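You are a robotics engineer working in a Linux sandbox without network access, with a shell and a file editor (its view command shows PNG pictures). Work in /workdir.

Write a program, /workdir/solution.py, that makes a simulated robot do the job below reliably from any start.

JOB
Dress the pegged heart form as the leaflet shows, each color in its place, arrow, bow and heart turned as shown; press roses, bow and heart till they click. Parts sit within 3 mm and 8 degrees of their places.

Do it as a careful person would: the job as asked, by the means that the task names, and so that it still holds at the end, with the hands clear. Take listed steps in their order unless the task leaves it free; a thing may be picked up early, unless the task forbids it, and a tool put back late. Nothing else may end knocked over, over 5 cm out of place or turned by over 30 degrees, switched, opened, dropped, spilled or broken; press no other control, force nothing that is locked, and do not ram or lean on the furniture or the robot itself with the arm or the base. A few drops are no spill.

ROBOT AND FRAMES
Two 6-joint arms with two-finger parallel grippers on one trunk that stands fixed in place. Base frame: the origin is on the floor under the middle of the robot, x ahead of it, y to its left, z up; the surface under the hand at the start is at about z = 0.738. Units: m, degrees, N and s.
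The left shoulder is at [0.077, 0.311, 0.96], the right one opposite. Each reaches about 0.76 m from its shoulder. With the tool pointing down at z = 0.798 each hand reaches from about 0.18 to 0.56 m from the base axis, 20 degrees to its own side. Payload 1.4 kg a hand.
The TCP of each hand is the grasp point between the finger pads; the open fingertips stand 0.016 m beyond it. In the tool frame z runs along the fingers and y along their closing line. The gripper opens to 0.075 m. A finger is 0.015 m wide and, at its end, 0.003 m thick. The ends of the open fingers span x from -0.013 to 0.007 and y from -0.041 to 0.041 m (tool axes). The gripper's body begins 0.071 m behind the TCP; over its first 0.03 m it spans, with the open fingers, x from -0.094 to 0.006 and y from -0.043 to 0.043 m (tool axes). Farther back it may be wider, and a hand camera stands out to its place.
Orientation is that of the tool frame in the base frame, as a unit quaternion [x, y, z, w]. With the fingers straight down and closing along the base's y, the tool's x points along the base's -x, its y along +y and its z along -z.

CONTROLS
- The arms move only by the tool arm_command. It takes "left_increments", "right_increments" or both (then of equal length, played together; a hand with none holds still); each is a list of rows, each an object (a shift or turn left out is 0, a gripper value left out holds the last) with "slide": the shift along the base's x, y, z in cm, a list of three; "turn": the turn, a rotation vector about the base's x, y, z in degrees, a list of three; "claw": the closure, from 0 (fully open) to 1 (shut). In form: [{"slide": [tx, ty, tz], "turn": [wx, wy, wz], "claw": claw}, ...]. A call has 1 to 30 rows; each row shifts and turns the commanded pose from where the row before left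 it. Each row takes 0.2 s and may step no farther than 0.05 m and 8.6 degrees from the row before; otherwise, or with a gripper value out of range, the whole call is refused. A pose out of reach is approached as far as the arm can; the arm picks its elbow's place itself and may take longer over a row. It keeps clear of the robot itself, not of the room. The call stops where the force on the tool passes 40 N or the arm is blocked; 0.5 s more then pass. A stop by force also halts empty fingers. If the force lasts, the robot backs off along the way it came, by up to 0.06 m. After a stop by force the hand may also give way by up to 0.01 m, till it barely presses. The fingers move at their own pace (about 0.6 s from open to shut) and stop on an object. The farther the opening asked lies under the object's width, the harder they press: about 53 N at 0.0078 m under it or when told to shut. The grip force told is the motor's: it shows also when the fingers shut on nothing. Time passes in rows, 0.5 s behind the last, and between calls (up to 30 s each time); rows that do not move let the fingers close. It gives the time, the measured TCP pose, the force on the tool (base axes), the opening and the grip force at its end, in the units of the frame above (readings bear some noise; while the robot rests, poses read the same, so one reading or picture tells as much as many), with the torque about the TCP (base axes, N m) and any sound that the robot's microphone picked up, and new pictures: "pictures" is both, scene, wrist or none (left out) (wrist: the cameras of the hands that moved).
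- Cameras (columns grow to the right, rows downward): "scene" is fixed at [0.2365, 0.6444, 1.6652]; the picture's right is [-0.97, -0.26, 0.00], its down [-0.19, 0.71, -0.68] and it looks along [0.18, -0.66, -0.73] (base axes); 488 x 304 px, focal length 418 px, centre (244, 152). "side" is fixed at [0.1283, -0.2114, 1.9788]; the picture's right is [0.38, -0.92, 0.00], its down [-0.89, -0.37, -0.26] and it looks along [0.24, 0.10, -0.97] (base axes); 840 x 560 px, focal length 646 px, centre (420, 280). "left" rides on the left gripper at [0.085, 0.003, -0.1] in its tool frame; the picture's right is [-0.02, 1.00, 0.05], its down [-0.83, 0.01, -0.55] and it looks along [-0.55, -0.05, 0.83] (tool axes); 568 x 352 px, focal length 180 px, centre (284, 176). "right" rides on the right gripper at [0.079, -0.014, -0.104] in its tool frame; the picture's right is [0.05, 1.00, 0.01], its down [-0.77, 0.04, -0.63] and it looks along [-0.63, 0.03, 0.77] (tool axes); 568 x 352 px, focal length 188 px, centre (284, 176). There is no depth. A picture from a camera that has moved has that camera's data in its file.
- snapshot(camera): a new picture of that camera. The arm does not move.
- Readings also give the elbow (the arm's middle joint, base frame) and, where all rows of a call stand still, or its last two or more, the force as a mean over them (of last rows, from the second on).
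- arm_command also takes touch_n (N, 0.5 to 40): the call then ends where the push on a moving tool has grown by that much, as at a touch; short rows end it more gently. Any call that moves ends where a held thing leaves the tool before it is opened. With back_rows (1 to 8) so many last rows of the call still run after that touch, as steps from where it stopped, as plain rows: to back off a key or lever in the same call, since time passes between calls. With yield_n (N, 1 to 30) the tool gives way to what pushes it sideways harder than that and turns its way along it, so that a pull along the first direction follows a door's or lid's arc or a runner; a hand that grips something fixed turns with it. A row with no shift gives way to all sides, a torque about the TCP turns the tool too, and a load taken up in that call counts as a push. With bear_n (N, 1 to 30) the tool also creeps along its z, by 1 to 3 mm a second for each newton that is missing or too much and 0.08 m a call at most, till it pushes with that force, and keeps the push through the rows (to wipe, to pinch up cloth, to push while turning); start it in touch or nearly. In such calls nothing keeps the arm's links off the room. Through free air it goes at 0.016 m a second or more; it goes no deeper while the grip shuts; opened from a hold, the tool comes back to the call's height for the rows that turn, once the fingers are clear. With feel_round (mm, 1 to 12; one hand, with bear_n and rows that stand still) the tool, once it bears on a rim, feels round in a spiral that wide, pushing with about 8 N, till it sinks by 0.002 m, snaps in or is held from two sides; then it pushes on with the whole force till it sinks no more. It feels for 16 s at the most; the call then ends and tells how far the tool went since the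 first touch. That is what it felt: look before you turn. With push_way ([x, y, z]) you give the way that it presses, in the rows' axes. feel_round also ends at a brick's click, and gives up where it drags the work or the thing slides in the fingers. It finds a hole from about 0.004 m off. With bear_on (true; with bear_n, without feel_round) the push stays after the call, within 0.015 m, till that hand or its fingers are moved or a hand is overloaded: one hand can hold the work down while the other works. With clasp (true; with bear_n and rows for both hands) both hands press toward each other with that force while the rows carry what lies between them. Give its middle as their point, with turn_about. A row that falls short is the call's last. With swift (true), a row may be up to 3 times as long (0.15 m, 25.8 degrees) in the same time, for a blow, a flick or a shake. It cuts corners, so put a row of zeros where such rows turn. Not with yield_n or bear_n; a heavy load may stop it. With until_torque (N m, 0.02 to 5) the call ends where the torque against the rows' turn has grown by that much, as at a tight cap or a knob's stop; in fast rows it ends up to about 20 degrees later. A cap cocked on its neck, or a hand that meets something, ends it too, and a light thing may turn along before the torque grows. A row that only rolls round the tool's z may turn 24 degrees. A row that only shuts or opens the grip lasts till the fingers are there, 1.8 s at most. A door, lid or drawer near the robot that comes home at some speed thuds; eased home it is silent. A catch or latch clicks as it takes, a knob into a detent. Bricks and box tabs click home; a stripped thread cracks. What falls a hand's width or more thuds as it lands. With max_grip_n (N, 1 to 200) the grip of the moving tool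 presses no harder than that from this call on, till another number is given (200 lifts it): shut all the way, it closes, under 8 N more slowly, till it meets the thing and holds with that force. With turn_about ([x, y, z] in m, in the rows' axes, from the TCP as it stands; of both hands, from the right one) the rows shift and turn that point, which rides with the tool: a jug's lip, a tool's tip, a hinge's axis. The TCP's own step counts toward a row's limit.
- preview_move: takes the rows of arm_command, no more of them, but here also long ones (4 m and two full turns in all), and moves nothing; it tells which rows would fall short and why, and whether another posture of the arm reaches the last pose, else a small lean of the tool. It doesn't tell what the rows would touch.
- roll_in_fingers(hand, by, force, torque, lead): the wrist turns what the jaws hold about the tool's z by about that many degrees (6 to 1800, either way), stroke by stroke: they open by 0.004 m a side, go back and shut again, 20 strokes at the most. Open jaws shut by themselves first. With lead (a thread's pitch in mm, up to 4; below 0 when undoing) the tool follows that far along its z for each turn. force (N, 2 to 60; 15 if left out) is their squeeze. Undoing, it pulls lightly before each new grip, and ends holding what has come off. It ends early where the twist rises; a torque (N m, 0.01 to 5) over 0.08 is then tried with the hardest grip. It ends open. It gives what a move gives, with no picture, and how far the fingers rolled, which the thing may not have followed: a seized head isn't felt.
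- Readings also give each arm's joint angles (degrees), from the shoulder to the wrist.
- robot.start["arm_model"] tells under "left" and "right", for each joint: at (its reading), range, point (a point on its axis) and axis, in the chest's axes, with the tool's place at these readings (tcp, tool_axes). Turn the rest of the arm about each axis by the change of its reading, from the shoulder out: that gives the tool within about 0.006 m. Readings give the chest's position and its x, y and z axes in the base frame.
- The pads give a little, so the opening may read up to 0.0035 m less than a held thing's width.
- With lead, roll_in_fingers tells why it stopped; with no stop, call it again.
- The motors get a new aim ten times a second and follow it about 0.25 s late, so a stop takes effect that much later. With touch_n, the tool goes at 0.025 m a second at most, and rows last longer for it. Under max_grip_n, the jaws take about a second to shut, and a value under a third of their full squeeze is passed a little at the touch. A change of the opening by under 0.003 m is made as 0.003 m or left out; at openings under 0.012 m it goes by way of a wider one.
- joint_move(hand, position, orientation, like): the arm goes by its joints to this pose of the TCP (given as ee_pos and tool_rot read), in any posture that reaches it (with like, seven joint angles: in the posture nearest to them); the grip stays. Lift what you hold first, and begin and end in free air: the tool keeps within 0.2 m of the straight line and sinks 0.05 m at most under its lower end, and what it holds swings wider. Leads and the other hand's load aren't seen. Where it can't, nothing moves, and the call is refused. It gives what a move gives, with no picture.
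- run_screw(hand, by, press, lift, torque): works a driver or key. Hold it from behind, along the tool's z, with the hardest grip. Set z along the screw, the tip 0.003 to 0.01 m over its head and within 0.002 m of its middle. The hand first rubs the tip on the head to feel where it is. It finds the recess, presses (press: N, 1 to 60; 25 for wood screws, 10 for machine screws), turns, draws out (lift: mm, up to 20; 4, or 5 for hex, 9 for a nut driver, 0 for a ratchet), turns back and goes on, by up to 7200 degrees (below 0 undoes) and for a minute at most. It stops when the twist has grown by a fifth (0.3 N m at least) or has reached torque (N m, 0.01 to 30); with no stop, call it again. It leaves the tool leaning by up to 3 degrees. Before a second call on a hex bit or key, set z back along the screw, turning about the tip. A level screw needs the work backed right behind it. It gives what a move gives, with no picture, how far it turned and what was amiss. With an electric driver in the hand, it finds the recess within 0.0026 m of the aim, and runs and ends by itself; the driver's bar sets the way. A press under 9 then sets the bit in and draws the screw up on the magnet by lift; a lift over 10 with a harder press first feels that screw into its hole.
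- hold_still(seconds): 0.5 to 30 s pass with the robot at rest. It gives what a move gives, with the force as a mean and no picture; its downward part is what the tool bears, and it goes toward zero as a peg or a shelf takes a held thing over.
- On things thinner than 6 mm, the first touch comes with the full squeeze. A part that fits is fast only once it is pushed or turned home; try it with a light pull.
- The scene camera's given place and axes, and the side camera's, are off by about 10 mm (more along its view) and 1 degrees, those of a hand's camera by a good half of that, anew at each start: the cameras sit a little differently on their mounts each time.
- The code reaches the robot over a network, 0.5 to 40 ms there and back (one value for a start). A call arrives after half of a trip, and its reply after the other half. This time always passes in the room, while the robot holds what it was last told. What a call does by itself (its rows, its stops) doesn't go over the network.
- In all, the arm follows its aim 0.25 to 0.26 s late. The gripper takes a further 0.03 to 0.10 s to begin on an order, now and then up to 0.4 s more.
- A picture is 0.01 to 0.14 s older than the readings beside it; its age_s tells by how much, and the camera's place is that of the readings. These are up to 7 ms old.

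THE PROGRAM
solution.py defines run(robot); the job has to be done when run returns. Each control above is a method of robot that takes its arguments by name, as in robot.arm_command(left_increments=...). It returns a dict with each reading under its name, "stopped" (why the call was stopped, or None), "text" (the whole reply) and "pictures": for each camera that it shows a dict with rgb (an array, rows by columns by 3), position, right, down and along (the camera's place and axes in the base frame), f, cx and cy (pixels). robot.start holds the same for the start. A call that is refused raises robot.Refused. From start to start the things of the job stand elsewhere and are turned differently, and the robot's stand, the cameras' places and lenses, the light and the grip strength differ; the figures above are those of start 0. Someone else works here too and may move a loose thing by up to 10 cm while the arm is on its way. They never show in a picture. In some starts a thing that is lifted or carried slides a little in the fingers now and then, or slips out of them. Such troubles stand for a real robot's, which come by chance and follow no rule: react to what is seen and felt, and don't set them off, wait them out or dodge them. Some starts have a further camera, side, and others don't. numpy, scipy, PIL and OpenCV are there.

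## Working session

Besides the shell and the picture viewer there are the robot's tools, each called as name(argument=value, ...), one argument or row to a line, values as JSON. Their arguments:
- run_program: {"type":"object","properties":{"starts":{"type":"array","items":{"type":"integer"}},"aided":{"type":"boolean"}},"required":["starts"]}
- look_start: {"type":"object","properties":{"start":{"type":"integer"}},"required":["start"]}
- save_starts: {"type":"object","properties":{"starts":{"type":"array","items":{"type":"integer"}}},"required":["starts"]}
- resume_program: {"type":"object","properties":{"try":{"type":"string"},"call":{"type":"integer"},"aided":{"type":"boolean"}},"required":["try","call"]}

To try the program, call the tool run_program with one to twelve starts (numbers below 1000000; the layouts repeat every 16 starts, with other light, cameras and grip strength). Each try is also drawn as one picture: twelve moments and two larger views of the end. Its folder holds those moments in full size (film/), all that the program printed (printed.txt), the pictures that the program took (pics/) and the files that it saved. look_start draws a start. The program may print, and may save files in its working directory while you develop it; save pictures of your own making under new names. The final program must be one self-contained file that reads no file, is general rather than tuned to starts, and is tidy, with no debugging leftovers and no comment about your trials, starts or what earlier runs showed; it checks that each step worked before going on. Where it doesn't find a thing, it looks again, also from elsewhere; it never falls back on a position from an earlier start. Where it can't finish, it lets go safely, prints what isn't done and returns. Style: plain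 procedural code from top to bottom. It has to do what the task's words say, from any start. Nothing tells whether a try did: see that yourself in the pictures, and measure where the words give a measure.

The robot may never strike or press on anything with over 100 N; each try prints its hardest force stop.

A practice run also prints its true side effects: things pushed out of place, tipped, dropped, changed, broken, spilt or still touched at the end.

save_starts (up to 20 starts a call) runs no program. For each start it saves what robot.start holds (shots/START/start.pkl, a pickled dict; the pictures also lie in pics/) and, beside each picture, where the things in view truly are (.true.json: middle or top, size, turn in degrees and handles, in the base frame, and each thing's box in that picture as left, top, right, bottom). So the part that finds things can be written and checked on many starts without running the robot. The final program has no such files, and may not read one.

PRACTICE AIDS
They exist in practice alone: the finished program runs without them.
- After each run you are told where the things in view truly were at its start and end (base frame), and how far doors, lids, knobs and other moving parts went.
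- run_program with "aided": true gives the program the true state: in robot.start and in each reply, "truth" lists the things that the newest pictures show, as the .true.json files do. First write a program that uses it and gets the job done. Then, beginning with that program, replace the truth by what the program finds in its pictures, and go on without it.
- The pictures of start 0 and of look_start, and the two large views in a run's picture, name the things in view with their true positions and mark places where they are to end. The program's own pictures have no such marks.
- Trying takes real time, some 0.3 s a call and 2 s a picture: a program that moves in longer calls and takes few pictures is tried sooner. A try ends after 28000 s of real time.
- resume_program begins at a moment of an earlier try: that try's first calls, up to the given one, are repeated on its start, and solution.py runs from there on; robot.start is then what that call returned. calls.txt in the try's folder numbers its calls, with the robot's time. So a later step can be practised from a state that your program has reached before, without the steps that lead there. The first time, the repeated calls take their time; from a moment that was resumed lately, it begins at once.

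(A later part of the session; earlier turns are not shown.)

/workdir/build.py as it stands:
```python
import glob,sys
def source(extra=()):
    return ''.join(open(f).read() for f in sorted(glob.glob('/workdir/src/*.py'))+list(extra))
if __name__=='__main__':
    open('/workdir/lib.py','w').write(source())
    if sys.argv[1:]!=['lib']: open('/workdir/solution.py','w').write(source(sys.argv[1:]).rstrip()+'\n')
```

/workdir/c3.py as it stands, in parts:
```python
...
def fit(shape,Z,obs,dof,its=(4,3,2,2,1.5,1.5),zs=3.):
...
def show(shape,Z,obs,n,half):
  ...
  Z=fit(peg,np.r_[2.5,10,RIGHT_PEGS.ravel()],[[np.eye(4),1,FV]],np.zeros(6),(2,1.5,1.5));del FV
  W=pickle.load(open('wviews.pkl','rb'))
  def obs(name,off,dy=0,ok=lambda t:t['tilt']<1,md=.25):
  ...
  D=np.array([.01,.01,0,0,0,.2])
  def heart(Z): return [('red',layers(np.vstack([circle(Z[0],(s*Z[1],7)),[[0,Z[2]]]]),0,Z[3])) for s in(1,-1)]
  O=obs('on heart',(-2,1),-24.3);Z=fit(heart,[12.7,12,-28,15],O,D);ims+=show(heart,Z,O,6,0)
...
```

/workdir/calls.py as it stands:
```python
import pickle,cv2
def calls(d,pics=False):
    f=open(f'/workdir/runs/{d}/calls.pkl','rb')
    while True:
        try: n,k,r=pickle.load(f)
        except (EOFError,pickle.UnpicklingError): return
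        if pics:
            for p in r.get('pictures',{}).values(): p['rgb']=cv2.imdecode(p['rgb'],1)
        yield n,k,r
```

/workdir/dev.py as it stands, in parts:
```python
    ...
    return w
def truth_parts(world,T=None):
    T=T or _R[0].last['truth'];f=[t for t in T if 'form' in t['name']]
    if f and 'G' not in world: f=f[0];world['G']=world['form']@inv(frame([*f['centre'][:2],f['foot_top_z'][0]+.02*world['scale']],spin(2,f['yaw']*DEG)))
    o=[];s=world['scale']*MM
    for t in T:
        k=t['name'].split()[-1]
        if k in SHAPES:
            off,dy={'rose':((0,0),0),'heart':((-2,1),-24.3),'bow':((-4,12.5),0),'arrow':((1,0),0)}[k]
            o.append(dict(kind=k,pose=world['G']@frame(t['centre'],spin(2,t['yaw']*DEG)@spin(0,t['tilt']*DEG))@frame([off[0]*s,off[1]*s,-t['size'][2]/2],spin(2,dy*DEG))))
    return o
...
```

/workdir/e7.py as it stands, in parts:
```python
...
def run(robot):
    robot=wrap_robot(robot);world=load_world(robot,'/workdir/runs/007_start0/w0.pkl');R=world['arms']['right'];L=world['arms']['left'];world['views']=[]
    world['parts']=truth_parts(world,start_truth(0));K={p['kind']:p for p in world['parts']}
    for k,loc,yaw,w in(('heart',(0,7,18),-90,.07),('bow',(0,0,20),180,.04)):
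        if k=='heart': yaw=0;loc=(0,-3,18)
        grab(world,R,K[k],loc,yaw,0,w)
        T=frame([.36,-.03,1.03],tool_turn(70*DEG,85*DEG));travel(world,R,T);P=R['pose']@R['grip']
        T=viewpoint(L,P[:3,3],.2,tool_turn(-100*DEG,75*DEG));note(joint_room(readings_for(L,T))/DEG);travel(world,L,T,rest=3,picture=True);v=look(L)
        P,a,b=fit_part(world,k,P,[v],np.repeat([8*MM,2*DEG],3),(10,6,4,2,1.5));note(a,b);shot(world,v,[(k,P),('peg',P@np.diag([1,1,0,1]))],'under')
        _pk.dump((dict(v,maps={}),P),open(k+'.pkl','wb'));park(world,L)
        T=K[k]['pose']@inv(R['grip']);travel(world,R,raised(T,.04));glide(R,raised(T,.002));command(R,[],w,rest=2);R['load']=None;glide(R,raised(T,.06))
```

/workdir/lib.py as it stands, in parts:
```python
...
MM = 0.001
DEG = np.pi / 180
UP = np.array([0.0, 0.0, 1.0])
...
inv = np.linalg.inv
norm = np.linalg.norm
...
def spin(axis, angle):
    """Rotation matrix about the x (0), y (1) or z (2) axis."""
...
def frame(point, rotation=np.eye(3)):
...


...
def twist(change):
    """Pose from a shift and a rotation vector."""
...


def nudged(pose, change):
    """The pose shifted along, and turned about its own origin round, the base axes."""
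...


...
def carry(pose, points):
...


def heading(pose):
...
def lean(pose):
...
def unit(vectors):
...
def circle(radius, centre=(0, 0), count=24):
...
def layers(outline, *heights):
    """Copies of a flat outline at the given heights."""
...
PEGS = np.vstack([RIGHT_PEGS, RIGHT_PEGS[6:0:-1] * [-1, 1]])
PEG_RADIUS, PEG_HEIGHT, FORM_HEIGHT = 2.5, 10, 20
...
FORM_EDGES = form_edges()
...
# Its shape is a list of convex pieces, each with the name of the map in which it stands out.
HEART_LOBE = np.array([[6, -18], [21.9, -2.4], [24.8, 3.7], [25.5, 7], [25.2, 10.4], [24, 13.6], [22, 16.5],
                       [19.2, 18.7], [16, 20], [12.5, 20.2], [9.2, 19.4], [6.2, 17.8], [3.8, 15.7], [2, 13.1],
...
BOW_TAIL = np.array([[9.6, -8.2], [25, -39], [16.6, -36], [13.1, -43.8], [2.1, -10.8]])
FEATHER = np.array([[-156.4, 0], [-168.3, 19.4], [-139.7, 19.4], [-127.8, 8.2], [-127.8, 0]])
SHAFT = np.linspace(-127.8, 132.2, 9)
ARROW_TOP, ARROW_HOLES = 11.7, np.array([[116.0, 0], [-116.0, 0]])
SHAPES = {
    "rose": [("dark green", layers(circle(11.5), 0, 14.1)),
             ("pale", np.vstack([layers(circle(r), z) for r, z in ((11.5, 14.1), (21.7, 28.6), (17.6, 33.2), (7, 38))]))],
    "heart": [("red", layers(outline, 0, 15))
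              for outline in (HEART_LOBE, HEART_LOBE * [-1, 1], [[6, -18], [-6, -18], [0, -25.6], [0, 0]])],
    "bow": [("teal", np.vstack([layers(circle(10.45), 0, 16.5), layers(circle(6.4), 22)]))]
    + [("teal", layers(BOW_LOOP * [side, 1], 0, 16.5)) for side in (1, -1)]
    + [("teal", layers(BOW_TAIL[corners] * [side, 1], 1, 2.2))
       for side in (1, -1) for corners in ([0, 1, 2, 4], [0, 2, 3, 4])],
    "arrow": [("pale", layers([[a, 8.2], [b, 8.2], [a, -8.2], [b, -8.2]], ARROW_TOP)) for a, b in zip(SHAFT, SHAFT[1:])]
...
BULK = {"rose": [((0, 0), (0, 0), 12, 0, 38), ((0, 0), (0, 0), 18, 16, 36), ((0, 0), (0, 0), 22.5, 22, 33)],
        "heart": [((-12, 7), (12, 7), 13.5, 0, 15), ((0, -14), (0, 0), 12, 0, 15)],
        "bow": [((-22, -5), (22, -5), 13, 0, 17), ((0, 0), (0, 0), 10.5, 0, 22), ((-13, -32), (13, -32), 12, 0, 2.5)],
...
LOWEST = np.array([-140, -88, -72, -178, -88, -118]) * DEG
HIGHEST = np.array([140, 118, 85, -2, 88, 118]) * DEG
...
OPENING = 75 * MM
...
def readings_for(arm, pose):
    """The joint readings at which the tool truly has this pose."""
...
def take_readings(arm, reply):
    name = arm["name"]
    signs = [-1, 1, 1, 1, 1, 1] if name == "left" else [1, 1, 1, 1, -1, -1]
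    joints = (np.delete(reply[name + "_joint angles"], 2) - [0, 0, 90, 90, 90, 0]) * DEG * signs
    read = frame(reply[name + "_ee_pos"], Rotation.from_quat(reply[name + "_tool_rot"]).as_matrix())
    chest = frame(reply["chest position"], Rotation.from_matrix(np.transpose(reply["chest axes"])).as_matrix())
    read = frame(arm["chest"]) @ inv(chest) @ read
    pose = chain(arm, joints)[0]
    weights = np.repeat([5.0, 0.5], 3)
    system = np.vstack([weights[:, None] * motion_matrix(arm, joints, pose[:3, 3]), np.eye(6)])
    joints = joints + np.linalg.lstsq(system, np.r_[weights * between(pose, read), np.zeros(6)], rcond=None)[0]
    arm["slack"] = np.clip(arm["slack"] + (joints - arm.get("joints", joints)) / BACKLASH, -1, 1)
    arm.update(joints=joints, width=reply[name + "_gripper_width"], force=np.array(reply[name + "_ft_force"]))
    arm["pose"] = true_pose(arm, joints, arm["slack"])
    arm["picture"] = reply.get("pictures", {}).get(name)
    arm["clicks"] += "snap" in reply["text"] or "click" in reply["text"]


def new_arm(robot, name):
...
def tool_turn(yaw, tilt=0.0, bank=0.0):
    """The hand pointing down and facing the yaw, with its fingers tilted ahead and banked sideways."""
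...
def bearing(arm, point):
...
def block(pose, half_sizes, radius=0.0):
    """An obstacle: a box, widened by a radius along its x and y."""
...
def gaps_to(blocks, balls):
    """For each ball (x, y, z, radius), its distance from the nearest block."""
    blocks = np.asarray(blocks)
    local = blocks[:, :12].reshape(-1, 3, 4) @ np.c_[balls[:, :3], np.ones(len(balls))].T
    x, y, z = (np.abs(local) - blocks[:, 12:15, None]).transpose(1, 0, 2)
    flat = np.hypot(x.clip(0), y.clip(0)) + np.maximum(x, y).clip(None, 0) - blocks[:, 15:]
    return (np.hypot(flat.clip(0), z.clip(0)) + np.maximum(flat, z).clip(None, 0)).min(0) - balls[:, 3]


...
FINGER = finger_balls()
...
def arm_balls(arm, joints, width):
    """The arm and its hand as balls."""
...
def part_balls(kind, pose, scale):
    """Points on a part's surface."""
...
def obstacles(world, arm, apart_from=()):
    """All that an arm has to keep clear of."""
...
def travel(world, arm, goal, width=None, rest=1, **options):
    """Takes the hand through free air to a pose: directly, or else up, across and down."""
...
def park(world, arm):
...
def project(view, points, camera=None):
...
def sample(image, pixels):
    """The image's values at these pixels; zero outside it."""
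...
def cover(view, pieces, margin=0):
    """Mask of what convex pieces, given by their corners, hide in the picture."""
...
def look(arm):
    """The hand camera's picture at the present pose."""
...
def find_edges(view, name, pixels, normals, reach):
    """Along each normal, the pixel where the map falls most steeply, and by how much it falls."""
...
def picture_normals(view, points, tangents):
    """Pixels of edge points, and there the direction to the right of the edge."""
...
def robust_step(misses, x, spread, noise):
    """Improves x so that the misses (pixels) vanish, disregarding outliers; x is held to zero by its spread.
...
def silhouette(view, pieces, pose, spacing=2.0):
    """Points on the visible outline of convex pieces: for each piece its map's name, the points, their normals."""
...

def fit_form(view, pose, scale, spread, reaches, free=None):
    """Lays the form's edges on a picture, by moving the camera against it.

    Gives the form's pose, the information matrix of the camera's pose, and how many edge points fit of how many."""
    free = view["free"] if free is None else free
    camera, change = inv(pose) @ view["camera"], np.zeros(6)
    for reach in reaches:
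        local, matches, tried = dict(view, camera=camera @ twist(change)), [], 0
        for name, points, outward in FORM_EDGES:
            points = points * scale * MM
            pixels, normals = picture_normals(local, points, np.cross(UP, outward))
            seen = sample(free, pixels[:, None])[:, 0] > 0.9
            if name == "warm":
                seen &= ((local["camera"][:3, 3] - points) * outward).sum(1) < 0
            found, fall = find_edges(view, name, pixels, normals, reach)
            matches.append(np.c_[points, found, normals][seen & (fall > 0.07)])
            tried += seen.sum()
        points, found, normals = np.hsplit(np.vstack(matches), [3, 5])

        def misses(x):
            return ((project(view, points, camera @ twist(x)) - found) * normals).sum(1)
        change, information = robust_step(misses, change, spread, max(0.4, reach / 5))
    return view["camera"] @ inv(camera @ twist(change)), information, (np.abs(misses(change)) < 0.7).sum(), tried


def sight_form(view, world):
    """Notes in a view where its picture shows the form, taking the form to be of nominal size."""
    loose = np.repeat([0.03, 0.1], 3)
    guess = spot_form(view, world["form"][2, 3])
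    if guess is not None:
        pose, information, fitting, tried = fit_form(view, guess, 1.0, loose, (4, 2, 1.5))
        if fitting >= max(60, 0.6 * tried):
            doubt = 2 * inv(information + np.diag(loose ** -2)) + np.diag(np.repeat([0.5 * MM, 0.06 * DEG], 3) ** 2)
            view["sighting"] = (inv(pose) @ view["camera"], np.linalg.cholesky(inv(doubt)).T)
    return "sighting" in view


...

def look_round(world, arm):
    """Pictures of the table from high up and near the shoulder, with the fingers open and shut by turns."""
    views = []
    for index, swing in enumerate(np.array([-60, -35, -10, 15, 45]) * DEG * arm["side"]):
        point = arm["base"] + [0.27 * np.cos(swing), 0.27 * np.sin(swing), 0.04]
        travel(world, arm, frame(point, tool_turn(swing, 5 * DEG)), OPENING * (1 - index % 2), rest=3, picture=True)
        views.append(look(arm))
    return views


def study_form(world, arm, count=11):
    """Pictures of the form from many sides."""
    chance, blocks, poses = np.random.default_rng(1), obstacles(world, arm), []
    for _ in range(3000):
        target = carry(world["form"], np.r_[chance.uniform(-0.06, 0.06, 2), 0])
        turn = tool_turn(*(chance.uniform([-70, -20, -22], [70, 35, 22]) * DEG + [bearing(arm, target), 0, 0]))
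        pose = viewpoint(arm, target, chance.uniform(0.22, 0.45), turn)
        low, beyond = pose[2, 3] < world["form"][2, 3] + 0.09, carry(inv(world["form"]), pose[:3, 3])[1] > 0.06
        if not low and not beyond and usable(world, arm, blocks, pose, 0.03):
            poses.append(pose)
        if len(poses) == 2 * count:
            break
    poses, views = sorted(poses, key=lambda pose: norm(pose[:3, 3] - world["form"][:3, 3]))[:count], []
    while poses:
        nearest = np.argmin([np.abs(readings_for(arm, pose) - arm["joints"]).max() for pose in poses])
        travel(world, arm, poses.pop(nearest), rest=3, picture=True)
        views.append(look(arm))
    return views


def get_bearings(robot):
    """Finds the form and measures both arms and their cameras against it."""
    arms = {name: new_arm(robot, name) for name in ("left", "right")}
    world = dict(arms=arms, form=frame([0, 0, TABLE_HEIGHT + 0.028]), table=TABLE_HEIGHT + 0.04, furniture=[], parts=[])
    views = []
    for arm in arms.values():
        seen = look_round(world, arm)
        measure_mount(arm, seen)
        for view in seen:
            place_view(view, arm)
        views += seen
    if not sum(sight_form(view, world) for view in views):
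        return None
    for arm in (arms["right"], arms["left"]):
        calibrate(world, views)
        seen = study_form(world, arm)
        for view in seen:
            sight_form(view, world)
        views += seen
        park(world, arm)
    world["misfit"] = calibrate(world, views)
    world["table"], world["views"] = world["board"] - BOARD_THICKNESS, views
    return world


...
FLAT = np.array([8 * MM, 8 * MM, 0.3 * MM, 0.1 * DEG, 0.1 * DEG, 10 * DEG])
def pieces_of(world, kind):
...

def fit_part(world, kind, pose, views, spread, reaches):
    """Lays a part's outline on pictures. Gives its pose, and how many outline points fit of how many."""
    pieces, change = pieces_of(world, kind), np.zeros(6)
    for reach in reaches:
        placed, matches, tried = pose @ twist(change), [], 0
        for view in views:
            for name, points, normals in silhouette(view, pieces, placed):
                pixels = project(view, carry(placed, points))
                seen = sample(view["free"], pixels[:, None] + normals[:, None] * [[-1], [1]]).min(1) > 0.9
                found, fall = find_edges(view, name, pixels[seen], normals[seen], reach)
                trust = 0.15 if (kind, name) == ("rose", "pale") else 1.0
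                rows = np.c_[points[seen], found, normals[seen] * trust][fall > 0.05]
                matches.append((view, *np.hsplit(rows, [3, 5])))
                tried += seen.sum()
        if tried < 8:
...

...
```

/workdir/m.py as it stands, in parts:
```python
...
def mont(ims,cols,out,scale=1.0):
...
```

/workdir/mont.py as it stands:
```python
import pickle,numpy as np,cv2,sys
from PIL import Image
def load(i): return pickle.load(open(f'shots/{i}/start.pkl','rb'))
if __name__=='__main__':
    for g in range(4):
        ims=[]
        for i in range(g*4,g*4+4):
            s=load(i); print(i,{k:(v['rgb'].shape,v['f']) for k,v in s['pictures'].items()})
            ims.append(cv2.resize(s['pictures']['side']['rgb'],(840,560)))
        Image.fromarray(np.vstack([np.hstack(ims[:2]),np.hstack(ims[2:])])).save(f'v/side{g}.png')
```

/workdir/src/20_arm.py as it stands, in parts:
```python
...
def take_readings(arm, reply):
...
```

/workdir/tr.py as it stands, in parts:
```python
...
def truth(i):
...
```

View /workdir/v/m.png

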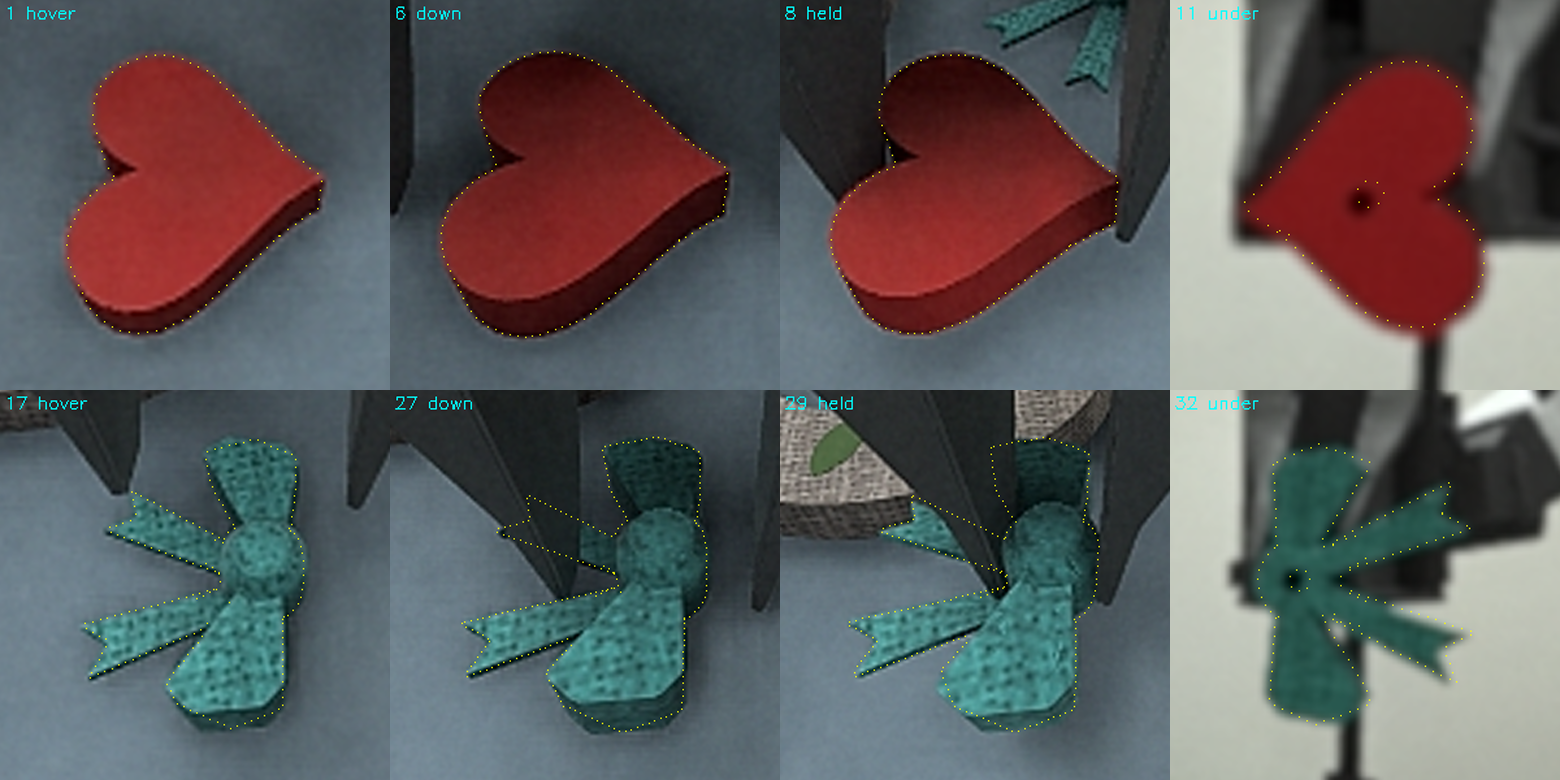

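```bash
cd /workdir && cat > c5.py <<'E'
from c3 import *
from calls import calls
src=open('c3.py').read();import textwrap;exec(textwrap.dedent(src[src.index("  W=pickle.load(open('wviews"):src.index("  def heart")]))
def bow(Z):
    L=Z[:12].reshape(6,2);T=Z[12:22].reshape(5,2);o=[('teal',np.vstack([layers(circle(Z[22]),0),layers(circle(Z[23]),7),layers(circle(Z[24]),12),layers(circle(Z[25]),17),layers(circle(Z[26]),21.5)]))]
    for s in(1,-1): o+=[('teal',np.vstack([np.c_[L*[s,1],Z[27]+Z[28]*(L[:,0]-30)/20],np.c_[L*[s,1],Z[29]+Z[30]*(L[:,0]-30)/20]])),('teal',layers(T[[0,1,2,4]]*[s,1],Z[31],Z[32])),('teal',layers(T[[0,2,3,4]]*[s,1],Z[31],Z[32]))]
    return o
O=obs('bow',(-4,12.5))
w=pickle.load(open('runs/007_start0/w0.pkl','rb'));R=w['arms']['right'];R['chest']=[0,0,.96];V=[]
for i,(n,k,r) in enumerate(calls('013_start0',True)):
    take_readings(R,r)
    if i in(1,17,27): V.append(look(R))
P=frame([.4857,-.4495,w['board']],spin(2,-119*DEG));P=fit_part(w,'bow',P,V,FLAT,(8,6,4,2))[0]
v,Pu=pickle.load(open('runs/013_start0/bow.pkl','rb'))
O=[[P,w['scale'],V]]+O+[[Pu,w['scale'],[v]]]
Z=fit(bow,[8,5.8,30,7.1,34,2,34,-12,29.7,-17.7,8,-4, *BOW_TAIL.ravel(), 10,10,10,9,5, 0,0,16.5,0, 1,2.2],O,D+[0,0,.001,.002,.002,0],zs=.7,its=(4,3,3,2,2,2,1.5,1.5))
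mont(show(bow,Z,O,12,0)+show(bow,Z,O[-1:],1,0),5,'v/m.png',1.4)
E
python3 c5.py
```

```text
[  9.92   5.27  28.27   6.6   32.6    2.68  34.37 -11.66  29.21 -18.17   7.77  -4.78   9.05  -7.5   25.1  -39.91  16.67 -36.51  13.17 -44.51   2.09 -11.44   8.64   9.55  10.52   9.92   6.99   0.37
  -0.5   16.79  -0.19   1.78   2.6 ] med 0.3556352406739939 5789
```

View /workdir/v/m.png

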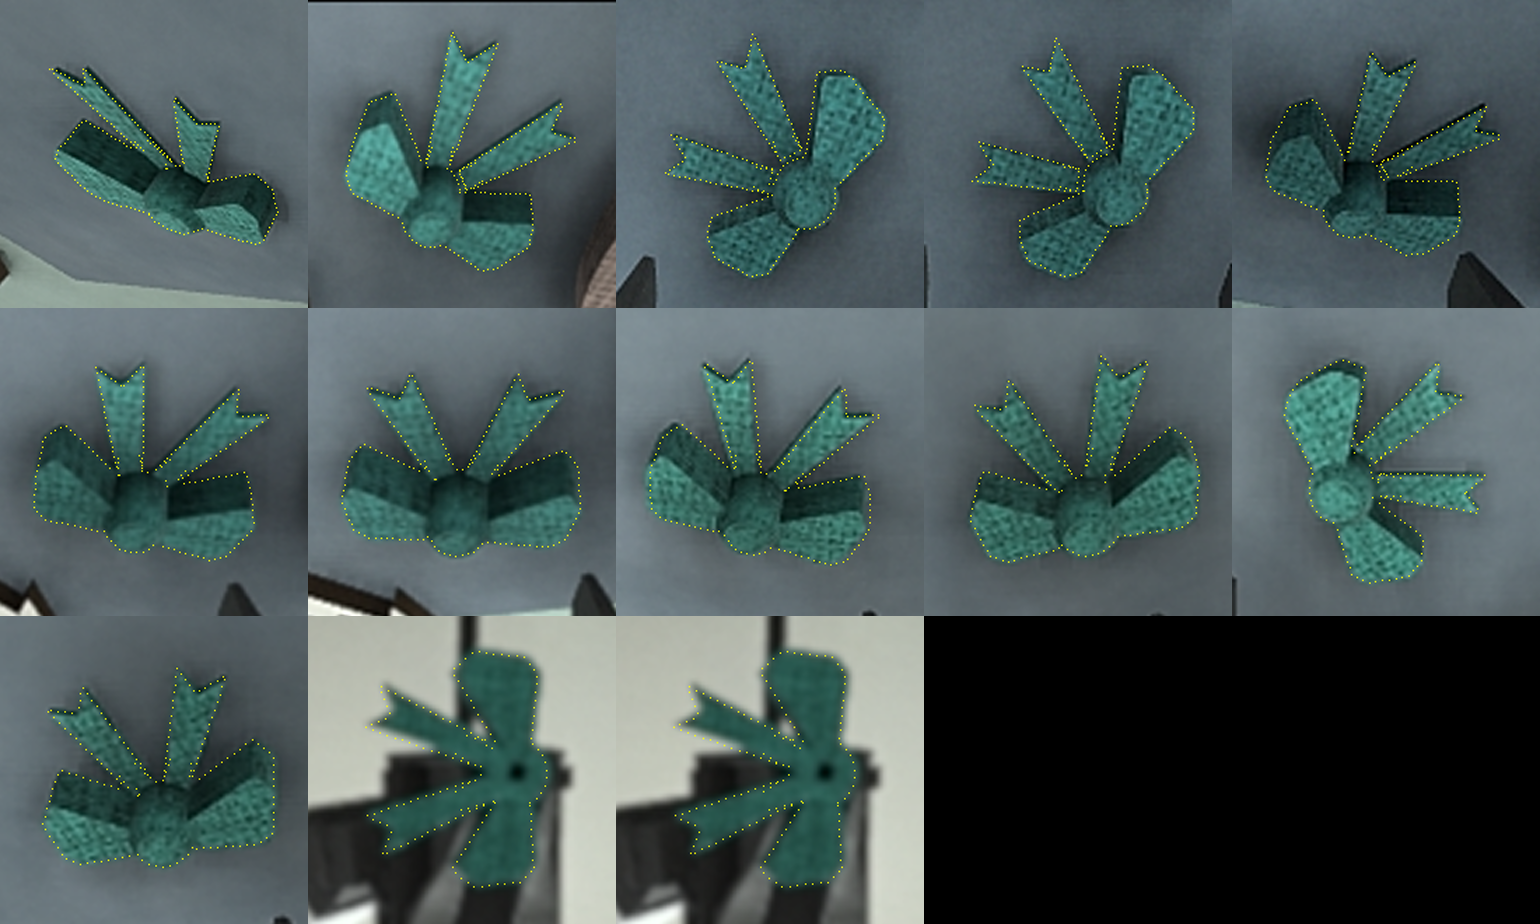

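```bash
cd /workdir && python3 - <<'E'
import re
def sub(f,a,b,new):
    s=open(f).read();i=s.index(a);j=s.index(b,i) if b else len(s);open(f,'w').write(s[:i]+new+s[j:])
def rep(f,a,b):
    s=open(f).read();assert s.count(a)==1,(f,a,s.count(a));open(f,'w').write(s.replace(a,b))
open('ed.py','w').write('''import glob
def F(f): return glob.glob(f'/workdir/src/{f}*')[0] if f[0].isdigit() else '/workdir/'+f
def sub(f,a,b,new):
    f=F(f);s=open(f).read();i=s.index(a);j=s.index(b,i+1) if b else len(s);open(f,'w').write(s[:i]+new+s[j:])
def rep(f,a,b):
    f=F(f);s=open(f).read();assert s.count(a)==1,(f,a,s.count(a));open(f,'w').write(s.replace(a,b))
''')
from ed import *
sub('15','HEART_LOBE =','FEATHER =','''HEART_LOBE = np.array([[6, -15.3], [21.9, 0.3], [24.8, 6.4], [25.5, 9.7], [25.2, 13.1], [24, 16.3], [22, 19.2],
                       [19.2, 21.4], [16, 22.7], [12.5, 22.9], [9.2, 22.1], [6.2, 20.5], [3.8, 18.4], [2, 15.8],
                       [0, 9.7], [0, -15.3]])
BOW_LOOP = np.array([[9.9, 5.3], [28.3, 6.6], [32.6, 2.7], [34.4, -11.7], [29.2, -18.2], [7.8, -4.8]])
BOW_TAIL = np.array([[9.1, -7.5], [25.1, -39.9], [16.7, -36.5], [13.2, -44.5], [2.1, -11.4]])
''')
rep('15','[[6, -18], [-6, -18], [0, -25.6], [0, 0]]','[[6, -15.3], [-6, -15.3], [0, -22.9], [0, 0]]')
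sub('15','    "bow": [("teal"','       for side in (1, -1) for corners','''    "bow": [("teal", turned((8.6, 0), (10.5, 12), (9.9, 17), (7, 21.5)))]
    + [("teal", layers(BOW_LOOP * [side, 1], 0.4, 16.8)) for side in (1, -1)]
    + [("teal", layers(BOW_TAIL[corners] * [side, 1], 1.8, 2.6))
''')
sub('15','    "rose": [("dark green"','    "heart"','''    "rose": [("dark green", turned((11.5, 0), (11.5, 14.1))),
             ("pale", turned((11.5, 14.1), (21.7, 28.6), (17.6, 33.2), (7, 38)))],
''')
rep('15','[((-12, 7), (12, 7), 13.5, 0, 15), ((0, -14), (0, 0), 12, 0, 15)]','[((-12, 10), (12, 10), 13.5, 0, 15), ((0, -11), (0, 0), 12, 0, 15)]')
open(F('10'),'a').write('''
def turned(*profile):
    """Corners of a round body, from its radii and their heights."""
    return np.vstack([layers(circle(radius), height) for radius, height in profile])

''')
open(F('30'),'a').write('''
def fit_edges(views, edges, pose, pivot, spread, reaches):
    """Lays a thing's edges on pictures, by shifting and turning it in the frame of the pivot.

    edges(view, pose) gives each kind of edge: its map's name, its points, and their normals in the picture, which are
    the shorter the less they count. Gives the pose, its information matrix, how many points fit, and of how many."""
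    change, lever = np.zeros(6), inv(pivot) @ pose
    for reach in reaches:
        placed, matches, tried = pivot @ twist(change) @ lever, [], 0
        for view in views:
            for name, points, normals in edges(view, placed):
                pixels, across = project(view, carry(placed, points)), unit(normals)
                seen = sample(view["free"], pixels[:, None] + across[:, None] * [[-1], [1]]).min(1) > 0.9
                found, fall = find_edges(view, name, pixels[seen], across[seen], reach)
                matches.append((view, *np.hsplit(np.c_[points[seen], found, normals[seen]][fall > 0.06], [3, 5])))
                tried += seen.sum()
        if tried < 8:
            return pose, np.zeros((6, 6)), 0, 8

        def misses(x):
            moved = pivot @ twist(x) @ lever
            return np.concatenate([((project(view, carry(moved, points)) - found) * normals).sum(1)
                                   for view, points, found, normals in matches])
        change, information = robust_step(misses, change, spread, max(0.4, reach / 5))
    return pivot @ twist(change) @ lever, information, (np.abs(misses(change)) < 0.75).sum(), tried

''')
sub('40','def fit_form','def sight_form','''def form_outline(view, pose, scale=1.0):
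    """The leaves' edges and the band's: at its top where its side faces away, at its foot where that side shows."""
    local, outlines = dict(view, camera=inv(pose) @ view["camera"]), []
    for name, points, outward in FORM_EDGES:
        points = points * scale * MM
        shows = (name == "warm") & (((local["camera"][:3, 3] - points) * outward).sum(1, keepdims=True) > 0)
        points = points - shows * UP * (FORM_HEIGHT - 0.7) * scale * MM
        outlines.append((name, points, picture_normals(local, points, np.cross(UP, outward))[1] * (1 - 0.6 * shows)))
    return outlines


''')
rep('40','fit_form(view, guess, 1.0, loose, (4, 2, 1.5))','fit_edges([view], form_outline, guess, view["camera"], loose, (4, 2, 1.5))')
sub('50','def fit_part',None,'''def outline_of(view, pieces, pose, kind):
    """A part's outline; that of a bloom counts for little, as its petals are uneven."""
    return [(name, points, normals * (0.15 if (kind, name) == ("rose", "pale") else 1))
            for name, points, normals in silhouette(view, pieces, pose)]


def fit_part(world, kind, pose, views, spread, reaches, pivot=None):
    """Lays a part's outline on pictures. Gives its pose, and the share of the outline that fits."""
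    pieces = pieces_of(world, kind)
    pose, _, fitting, tried = fit_edges(views, lambda view, placed: outline_of(view, pieces, placed, kind), pose,
                                        pose if pivot is None else pivot, spread, reaches)
    return pose, fitting / tried


def hidden_by(world, view, parts, margin=2):
    """The view with these parts masked out."""
    pieces = [carry(part["pose"], corners) for part in parts for _, corners in pieces_of(world, part["kind"])]
    return dict(view, free=view["free"] * ~cover(view, pieces, margin))


def fit_work(world, view, pose, pivot, spread, reaches):
    """Lays the form, with its bare pegs and the parts that are on it, on a picture."""
    mounted, size = [part for part in world["parts"] if "place" in part], world["scale"] * MM
    pieces = [("dark green", layers(circle(PEG_RADIUS - 0.1, peg, 10), 0, 8.2) * size) for peg in PEGS]
    pieces += [("bloom" if (part["kind"], name) == ("rose", "pale") else name, carry(part["place"], corners))
               for part in mounted for name, corners in pieces_of(world, part["kind"])]

    def edges(view, placed):
        free = np.float32(~cover(view, [carry(placed, corners) for _, corners in pieces], 3))
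        outlines = [outline for outline in silhouette(view, pieces, placed, 3.0) if outline[0] != "bloom"]
        for name, points, normals in form_outline(view, placed, world["scale"]):
            seen = sample(free, project(view, carry(placed, points))[:, None])[:, 0] > 0.9
            outlines.append((name, points[seen], normals[seen]))
        return outlines
    view = hidden_by(world, view, [part for part in world["parts"] if "place" not in part], 4)
    pose, _, fitting, tried = fit_edges([view], edges, pose, pivot, spread, reaches)
    return pose, fitting / max(tried, 50)

''')
rep('25','''    """For each ball (x, y, z, radius), its distance from the nearest block."""''','''    """For each block, its distance from the nearest ball (x, y, z, radius)."""''')
rep('25','''    return (np.hypot(flat.clip(0), z.clip(0)) + np.maximum(flat, z).clip(None, 0)).min(0) - balls[:, 3]''','''    return (np.hypot(flat.clip(0), z.clip(0)) + np.maximum(flat, z).clip(None, 0) - balls[:, 3]).min(1)''')
sub('45','def look_round','def study_form','''def look_round(world, arm, shutting=False):
    """Pictures of the table from high up; if asked, with the fingers open and shut by turns."""
    near = [(0.27, swing, 5) for swing in (50, 20, -10, -35, -60)]
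    far = [(0.37, swing, 12) for swing in (-50, -30, -10, 10, 35)]
    views = []
    for index, (reach, swing, tilt) in enumerate(near + far):
        swing = swing * DEG * arm["side"]
        pose = frame(arm["base"] + [reach * np.cos(swing), reach * np.sin(swing), 0.04], tool_turn(swing, tilt * DEG))
        travel(world, arm, pose, 0 if shutting and index in (1, 3) else OPENING, rest=3, picture=True)
        views.append(look(arm))
    return views


''')
rep('45','''        seen = look_round(world, arm)
''','''        park(world, arms["right" if arm["name"] == "left" else "left"])
        seen = look_round(world, arm, shutting=True)
''')
E
cat >> src/15_shapes.py <<'E'
# The leaflet's steps: which part goes where in the form's frame (x, y, z in mm, turn).
ARROW_RUN, ARROW_MIDDLE = PEGS[4] - PEGS[12], (PEGS[4] + PEGS[12]) / 2
STEPS = [(colour + " rose", (*PEGS[peg], 0, 0))
         for colour, pegs in (("red", (3, 11, 0)), ("cream", (5, 9, 1, 13)), ("pink", (6, 8, 2, 10))) for peg in pegs]
STEPS += [("arrow", (*ARROW_MIDDLE, 0, np.arctan2(ARROW_RUN[1], ARROW_RUN[0]))), ("bow", (*PEGS[7], 0, 0)),
          ("heart", (*ARROW_MIDDLE, ARROW_TOP, 0))]

E
cat > src/60_plan.py <<'E'

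# ---------------------------------------------------------------- choosing grasps

# Ways to grip the flat parts: the point between the fingers (mm), the fingertips' height, the hand's heading
# in the part's frame, the part's width there, and a cost.
GRIPS = {"heart": [((0, 0), 4, 0, 45, 0.1), ((-6.2, 3.3), 4, 44.4, 44, 0), ((6.2, 3.3), 4, -44.4, 44, 0),
                   ((0, 9), 4, 90, 51, 0.8)],
         "bow": [((0, 0), 6.5, 0, 21, 0), ((0, 0), 6.5, 15, 21, 0.4), ((0, 0), 6.5, -15, 21, 0.4),
                 ((0, -8), 5, 90, 68.5, 1.5), ((24.7, -3.5), 6, -32, 20, 2.5), ((-24.7, -3.5), 6, 32, 20, 2.5)],
         "arrow": [((x, 0), 3.5, 0, 16.4, (x / 60) ** 2) for x in (0, 25, -25, 50, -50, 70, -70)]}
BLOOM_WIDTH, BLOOM_HEIGHT = 44, 27


def grasps(world, arm, kind, pose):
    """Tool poses that hold a part which lies so, each with the part's width there and a cost."""
    size = world["scale"] * MM
    if kind != "rose":
        for ((x, y), tip, yaw, width, cost), back, tilt in itertools.product(GRIPS[kind], (0, 180), range(-20, 46, 5)):
            height = (tip + 15 * np.cos(tilt * DEG) + 7 * abs(np.sin(tilt * DEG))) * MM
            if width * size < OPENING - 4 * MM:
                yield (pose @ frame([x * size, y * size, height], tool_turn((yaw + back) * DEG, tilt * DEG)),
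                       width * size, cost + ((tilt - 5) / 30) ** 2)
        return
    point = carry(pose, UP * BLOOM_HEIGHT * size)
    ground = part_balls("rose", pose, world["scale"])[:, 2].min()
    if np.sin(lean(pose)) < 0.2:
        yaws = bearing(arm, point) + np.arange(-105, 106, 15) * DEG
    else:
        yaws = np.arctan2(pose[1, 2], pose[0, 2]) + np.array([0, np.pi])
    for yaw, tilt in itertools.product(yaws, [*range(-45 if lean(pose) > 0.2 else -20, 46, 5), 48]):
        tool = frame(point, tool_turn(yaw, tilt * DEG))
        sunk = ground + 4 * MM - carry(tool, FINGER[:, :3])[:, 2].min()
        back = max(sunk / np.cos(tilt * DEG), 6 * MM if tilt > 40 else 0)
        yield tool @ frame([0, 0, -back]), BLOOM_WIDTH * size, 0


def opening_for(width):
    return min(width + 12 * MM, OPENING)


def awkwardness(arm, blocks, tool, width):
    """The cost of coming down to a tool pose; infinite where the arm can't."""
    joints = readings_for(arm, tool)
    room = np.minimum(joints - LOWEST, HIGHEST - joints) - np.array([2, 2, 2, 4, 4, 4]) * DEG
    if room.min() < 0:
        return np.inf
    balls = arm_balls(arm, joints, opening_for(width))
    gaps = gaps_to(blocks, balls)
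    near = blocks[gaps < 0.06]
    if gaps.min() < 1 * MM or min(gaps_to(near, balls + [0, 0, up, 0]).min() for up in (0.012, 0.025, 0.04)) < 1 * MM:
        return np.inf
    return (3 * np.exp(-gaps / (4 * MM)).sum() + np.exp(-room / (10 * DEG)).sum()
            + 0.3 * (joints[5] / (90 * DEG)) ** 2 + (joints[4] / (40 * DEG)) ** 2)


def holds(world, arm, part, pose):
    """The ways for an arm to pick up a part that lies so, cheapest first: cost, tool pose, width."""
    blocks, best = obstacles(world, arm, (part, *world["arms"].values())), {}
    for index, (tool, width, cost) in enumerate(grasps(world, arm, part["kind"], pose)):
        cost += awkwardness(arm, blocks, tool, width)
        key = tuple(np.round(pose[:3, 2] @ tool[:3, :3] * 20)) if part["kind"] == "rose" else index
        if cost < best.get(key, (np.inf,))[0]:
            best[key] = cost, tool, width
    return sorted(best.values(), key=lambda hold: hold[0])


def setting(arm, blocks, kind, grip, width, target):
    """The best way to bring a held part to a target: the cost, and the part's pose, which for a rose may be turned."""
    targets = [target]
    if kind == "rose":
        ahead = heading(target @ inv(grip)) + np.pi
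        targets = [nudged(target, np.r_[0, 0, 0, 0, 0, bearing(arm, target[:3, 3]) - ahead + turn])
                   for turn in np.arange(-105, 106, 15) * DEG]
    return min(((awkwardness(arm, blocks, each @ inv(grip), width), each) for each in targets), key=lambda way: way[0])


def direct_move(world, part, pose, target):
    """The best way for one arm to take a part from a pose to its place, or None."""
    moves = []
    for arm in world["arms"].values():
        blocks = obstacles(world, arm, (part, *world["arms"].values()))
        for cost, tool, width in holds(world, arm, part, pose):
            grip = inv(tool) @ pose
            if part["kind"] == "rose":
                # The camera has to see the socket under the bloom.
                slant = np.arctan2(-grip[0, 2], -grip[2, 2]) / DEG
                cost += ((slant - 22) / (18 if slant > 22 else 10)) ** 2 if 3 < slant < 50 else np.inf
            if cost < min([move["cost"] for move in moves], default=np.inf):
                extra, goal = setting(arm, blocks, part["kind"], grip, width, target)
                if extra < np.inf:
                    moves.append(dict(cost=cost + extra, arm=arm, part=part, grip=grip, width=width, goal=goal, final=True))
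    return min(moves, key=lambda move: move["cost"], default=None)


def place_of(world, spot):
    return frame(np.array(spot[:3]) * world["scale"] * MM, spin(2, spot[3]))

E
cat > fake.py <<'E'
from lib import *
import pickle,time,sys
from tr import truth
from mont import load
np.set_printoptions(precision=2,suppress=True,linewidth=200)
src=open('dev.py').read();exec(src[src.index('def truth_parts'):src.index('_shots=')])
class R: pass
def colours(i,parts):
    c=[]
    for p in parts:
        v=[]
        for cam in('side','scene'):
            P=load(i)['pictures'][cam];d=carry(p['pose'],[0,0,.03])-P['position'];u=np.array([d@P['right'],d@P['down']])/(d@P['along'])*P['f']+[P['cx'],P['cy']]
            import json
            for t in json.load(open(f'shots/{i}/pics/000_{cam}.true.json'))['things']:
                if 'rose' in t['name'] and norm(np.array(t['centre'][:2])-carry(p['pose'],[0,0,.019])[:2])<.02:
                    l,t_,r,b=t['box'];x=P['rgb'][t_:b,l:r].reshape(-1,3)/np.median(P['rgb'].reshape(-1,3),0);x=x[np.argsort(-x[:,0])[:len(x)//3]].mean(0);v.append(np.log(x[0]/x[1]))
        c.append(v[0] if v else 0)
    for k,j in enumerate(np.argsort(c)[::-1]): parts[j]['name']=('red' if k<3 else 'pink' if k<7 else 'cream')+' rose'
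def fake(i):
    r=R();r.start=load(i);T=truth(i);f=[t for t in T if 'form' in t['name']][0];s=f['size'][0]/.308
    w=dict(arms={h:new_arm(r,h) for h in('left','right')},scale=s,form=frame([*f['centre'][:2],f['foot_top_z'][0]+.02*s],spin(2,f['yaw']*DEG)),board=f['foot_top_z'][0],table=f['foot_top_z'][0]-.0087,furniture=[])
    w['parts']=truth_parts(w,T)
    for p in w['parts']:p['name']=p['kind']
    colours(i,[p for p in w['parts'] if p['kind']=='rose'])
    return w
def desc(m):
    a=m['arm'];T=m['part']['pose']@inv(m['grip']);U=m['goal']@inv(m['grip'])
    return f"{a['name'][0].upper()}{np.degrees(np.arcsin(-T[2,0])):.0f}/{readings_for(a,T)[5]/DEG:.0f}/{readings_for(a,U)[5]/DEG:.0f}"+(f"w{m['width']/MM:.0f}x{inv(m['grip'])[0,3]/MM:.0f}" if m['part']['kind']!='rose' else '')+f"={m['cost']:.1f}"
if __name__=='__main__':
  for i in range(16):
    w=fake(i);o=[];t=time.time()
    for name,spot in STEPS:
        C=[p for p in w['parts'] if p['name']==name and 'place' not in p];Q=w['form']@place_of(w,spot)
        M=[m for p in C if (m:=direct_move(w,p,p['pose'],Q))]
        if M: m=min(M,key=lambda m:m['cost']);p=m['part'];o.append(desc(m))
        else: p=max(C,key=lambda p:lean(p['pose']));o.append(f'NO({name} {lean(p["pose"])/DEG:.0f})')
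        p['pose']=Q;p['place']=place_of(w,spot)
    print(i,' '.join(o),round(time.time()-t))
E
python3 build.py lib; python3 fake.py
```

```text
0 R25/-0/-15=0.9 L25/15/14=1.4 L45/-0/0=2.5 R20/0/29=0.9 R20/-29/-44=1.5 L35/0/0=1.2 L30/0/61=2.3 R20/0/45=1.2 R20/-0/76=1.5 R25/-14/-63=1.3 L35/0/14=2.3 R5/-4/-83w16x0=0.6 R10/64/53w20x-0=3.7 R-0/66/-62w42x-6=0.9 6Traceback (most recent call last):
  File "/workdir/fake.py", line 32, in <module>
    w=fake(i);o=[];t=time.time()
  File "/workdir/fake.py", line 25, in fake
    colours(i,[p for p in w['parts'] if p['kind']=='rose'])
    ~~~~~~~^^^^^^^^^^^^^^^^^^^^^^^^^^^^^^^^^^^^^^^^^^^^^^^^
  File "/workdir/fake.py", line 17, in colours
    l,t_,r,b=t['box'];x=P['rgb'][t_:b,l:r].reshape(-1,3)/np.median(P['rgb'].reshape(-1,3),0);x=x[np.argsort(-x[:,0])[:len(x)//3]].mean(0);v.append(np.log(x[0]/x[1]))
             ~^^^^^^^
KeyError: 'box'
```

```bash
cd /workdir && sed -i "s/if 'rose' in t\['name'\] and norm/if 'box' in t and 'rose' in t['name'] and norm/" fake.py && python3 fake.py
```

```text
0 R25/-0/-15=0.9 L25/15/14=1.4 L45/-0/0=2.5 R20/0/29=0.9 R20/-29/-44=1.5 L35/0/0=1.2 L30/0/61=2.3 R20/0/45=1.2 R20/-0/76=1.5 R25/-14/-63=1.3 L35/0/14=2.3 R5/-4/-83w16x0=0.6 R10/64/53w20x-0=3.7 R-0/66/-62w42x-6=0.9 6
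1 R35/14/0=1.5 L25/-0/29=0.8 L25/-0/0=0.9 R25/0/14=0.6 R25/-0/0=0.9 R30/0/-30=1.1 L35/-0/-61=2.3 R25/0/44=1.1 R45/0/42=4.0 NO(pink rose 0) L35/-0/28=1.7 R5/49/-72w17x-0=0.6 R25/70/65w22x-0=5.7 R-0/54/75w47x0=0.8 5
2 R20/-0/-15=0.6 R25/15/0=0.8 L45/0/0=2.1 R20/-15/29=0.8 R25/0/-29=1.0 NO(cream rose 0) R48/-12/15=3.5 R20/-0/60=1.1 R20/-0/-60=1.3 R20/-0/-30=0.7 R25/-0/-29=1.1 R5/48/107w16x0=1.5 R10/-71/-79w21x0=3.9 R5/-28/-46w44x-6=0.7 6
3 R20/-29/-15=0.8 L20/-15/45=1.0 NO(red rose 180) R25/0/15=0.7 L20/0/-15=0.6 L20/0/15=0.8 L25/-0/-62=1.4 R20/15/45=0.9 L25/0/-29=0.8 L25/15/14=0.6 L20/0/15=0.9 R0/12/-89w17x-0=0.9 R10/49/46w21x-0=3.3 R-10/49/-109w45x0=2.9 7
4 R20/0/-15=1.0 R20/15/-15=0.8 L30/-14/-14=2.0 R20/-0/30=1.0 L30/-0/-14=1.2 L25/-0/-0=0.8 L20/0/-76=1.5 R20/0/60=1.3 R25/0/61=1.9 L30/0/0=1.2 L20/0/15=1.8 R-0/29/80w15x0=0.6 R15/19/-100w20x0=5.4 R-10/15/-62w41x-6=1.1 7
5 R25/-0/-15=2.3 L20/-44/29=1.2 L30/-0/-14=1.6 R25/-14/15=0.9 L30/0/0=1.2 L25/-0/0=0.7 L20/-0/-76=1.7 R20/0/44=1.2 L45/0/-26=2.7 R25/0/-46=1.1 L25/0/14=1.1 R15/52/97w16x24=1.7 R15/62/54w20x0=4.1 R5/-23/65w44x-0=0.7 5
6 R30/-0/0=0.8 L20/-45/29=0.9 L25/0/0=0.7 R30/0/14=0.9 L25/-0/0=0.6 L30/0/14=0.9 L20/-60/-60=1.2 R40/-13/43=3.0 L40/0/-13=1.7 R30/0/-30=1.0 L20/-0/29=0.8 NO(arrow 0) NO(bow 0) R10/16/-51w47x-7=0.7 5
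7 R25/-0/0=0.6 L25/-0/14=1.3 L35/14/0=2.3 R25/0/29=0.8 R25/-14/-29=1.0 R30/44/-30=1.6 L35/14/-44=2.3 R25/0/45=1.4 R30/-0/-61=1.8 R48/-0/-14=3.5 L35/0/28=2.0 R10/28/-63w17x0=0.6 R15/70/72w21x0=4.2 R-0/75/-42w45x-6=2.1 5
8 R30/14/0=1.1 L25/-0/-45=1.3 NO(red rose 0) L45/14/-0=2.1 L20/46/0=0.9 R20/0/-15=0.6 R20/0/29=0.8 L30/-0/-14=1.5 L20/-0/-15=0.9 L30/0/29=1.5 L20/63/45=1.5 R30/44/-59w17x-25=2.2 NO(bow 0) R20/-21/-35w45x-6=1.1 6
9 R20/-0/-0=0.6 R20/0/-0=0.6 R20/30/-80=1.9 R20/-0/30=0.9 R20/-0/-45=0.9 R20/15/-46=0.9 R20/-0/46=1.2 R20/-0/60=1.2 R20/0/-76=1.2 R25/-0/-31=0.8 R20/30/-45=1.3 R10/31/-61w16x0=1.1 R10/-66/-75w21x-0=4.0 R5/-17/-41w43x-6=0.5 9
10 R20/15/0=0.8 L20/0/-45=1.5 L25/0/-0=1.6 R20/0/45=1.1 L20/0/-0=0.8 R20/-0/-30=0.8 L20/-0/-44=1.4 R20/0/76=1.4 L25/-15/-14=1.1 R20/15/-30=0.9 NO(pink rose 0) R-5/35/108w16x-24=1.6 R10/-72/-71w20x0=3.8 R5/-53/-37w42x-6=0.7 8
11 R25/-0/-15=0.6 L20/-0/45=0.9 L25/0/0=0.8 R20/15/29=0.9 L30/0/0=0.8 L30/-0/14=0.8 NO(cream rose 180) R25/-0/44=1.3 L40/-0/-13=2.1 R30/0/-30=1.7 L25/-0/29=1.3 R15/7/109w16x25=2.1 R25/75/66w21x-0=5.9 R5/36/-52w44x-6=0.7 6
12 R20/-0/-15=0.8 R20/30/0=0.9 R20/15/46=1.7 R20/-0/45=1.0 R20/15/-45=1.2 R20/-0/-30=0.9 R40/-0/33=2.8 R20/0/60=1.3 R30/-0/-79=2.0 R30/-0/-31=1.7 NO(pink rose 180) R5/42/-63w16x-0=0.5 R10/73/68w20x-0=3.8 R10/38/-47w42x-6=0.8 8
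13 R20/-0/-46=1.1 R20/-0/-15=0.7 NO(red rose 180) R20/0/30=1.0 R20/15/-61=1.2 R20/-30/-96=2.9 NO(cream rose 180) R20/-0/61=1.2 R20/-0/77=1.3 R20/0/-63=1.4 R20/30/-61=1.6 R-0/53/-76w16x-0=2.3 R10/84/53w20x0=3.8 R-0/-13/60w43x-0=0.6 9
14 R25/0/-15=0.8 R30/0/-14=0.9 L25/0/-15=1.2 R20/-0/29=0.9 L25/0/-14=0.8 L25/-0/14=0.7 L20/-0/-76=1.6 R20/-0/45=1.1 L30/0/-14=1.9 L30/0/14=1.5 L30/-0/29=2.0 R-0/20/-82w16x0=0.6 R10/58/52w20x0=3.6 R-0/-51/-63w42x-6=0.8 6
15 R25/-0/-0=0.6 R25/44/-0=1.2 L30/-0/-0=1.3 R20/45/29=1.1 L30/0/0=1.0 R25/-14/-30=1.1 L30/-0/-44=1.6 R25/0/45=1.6 R25/-30/-45=1.8 R20/-45/-30=0.9 R20/15/-29=1.1 NO(arrow 3) R15/74/74w21x0=4.5 R5/7/88w45x-0=0.8 8
```

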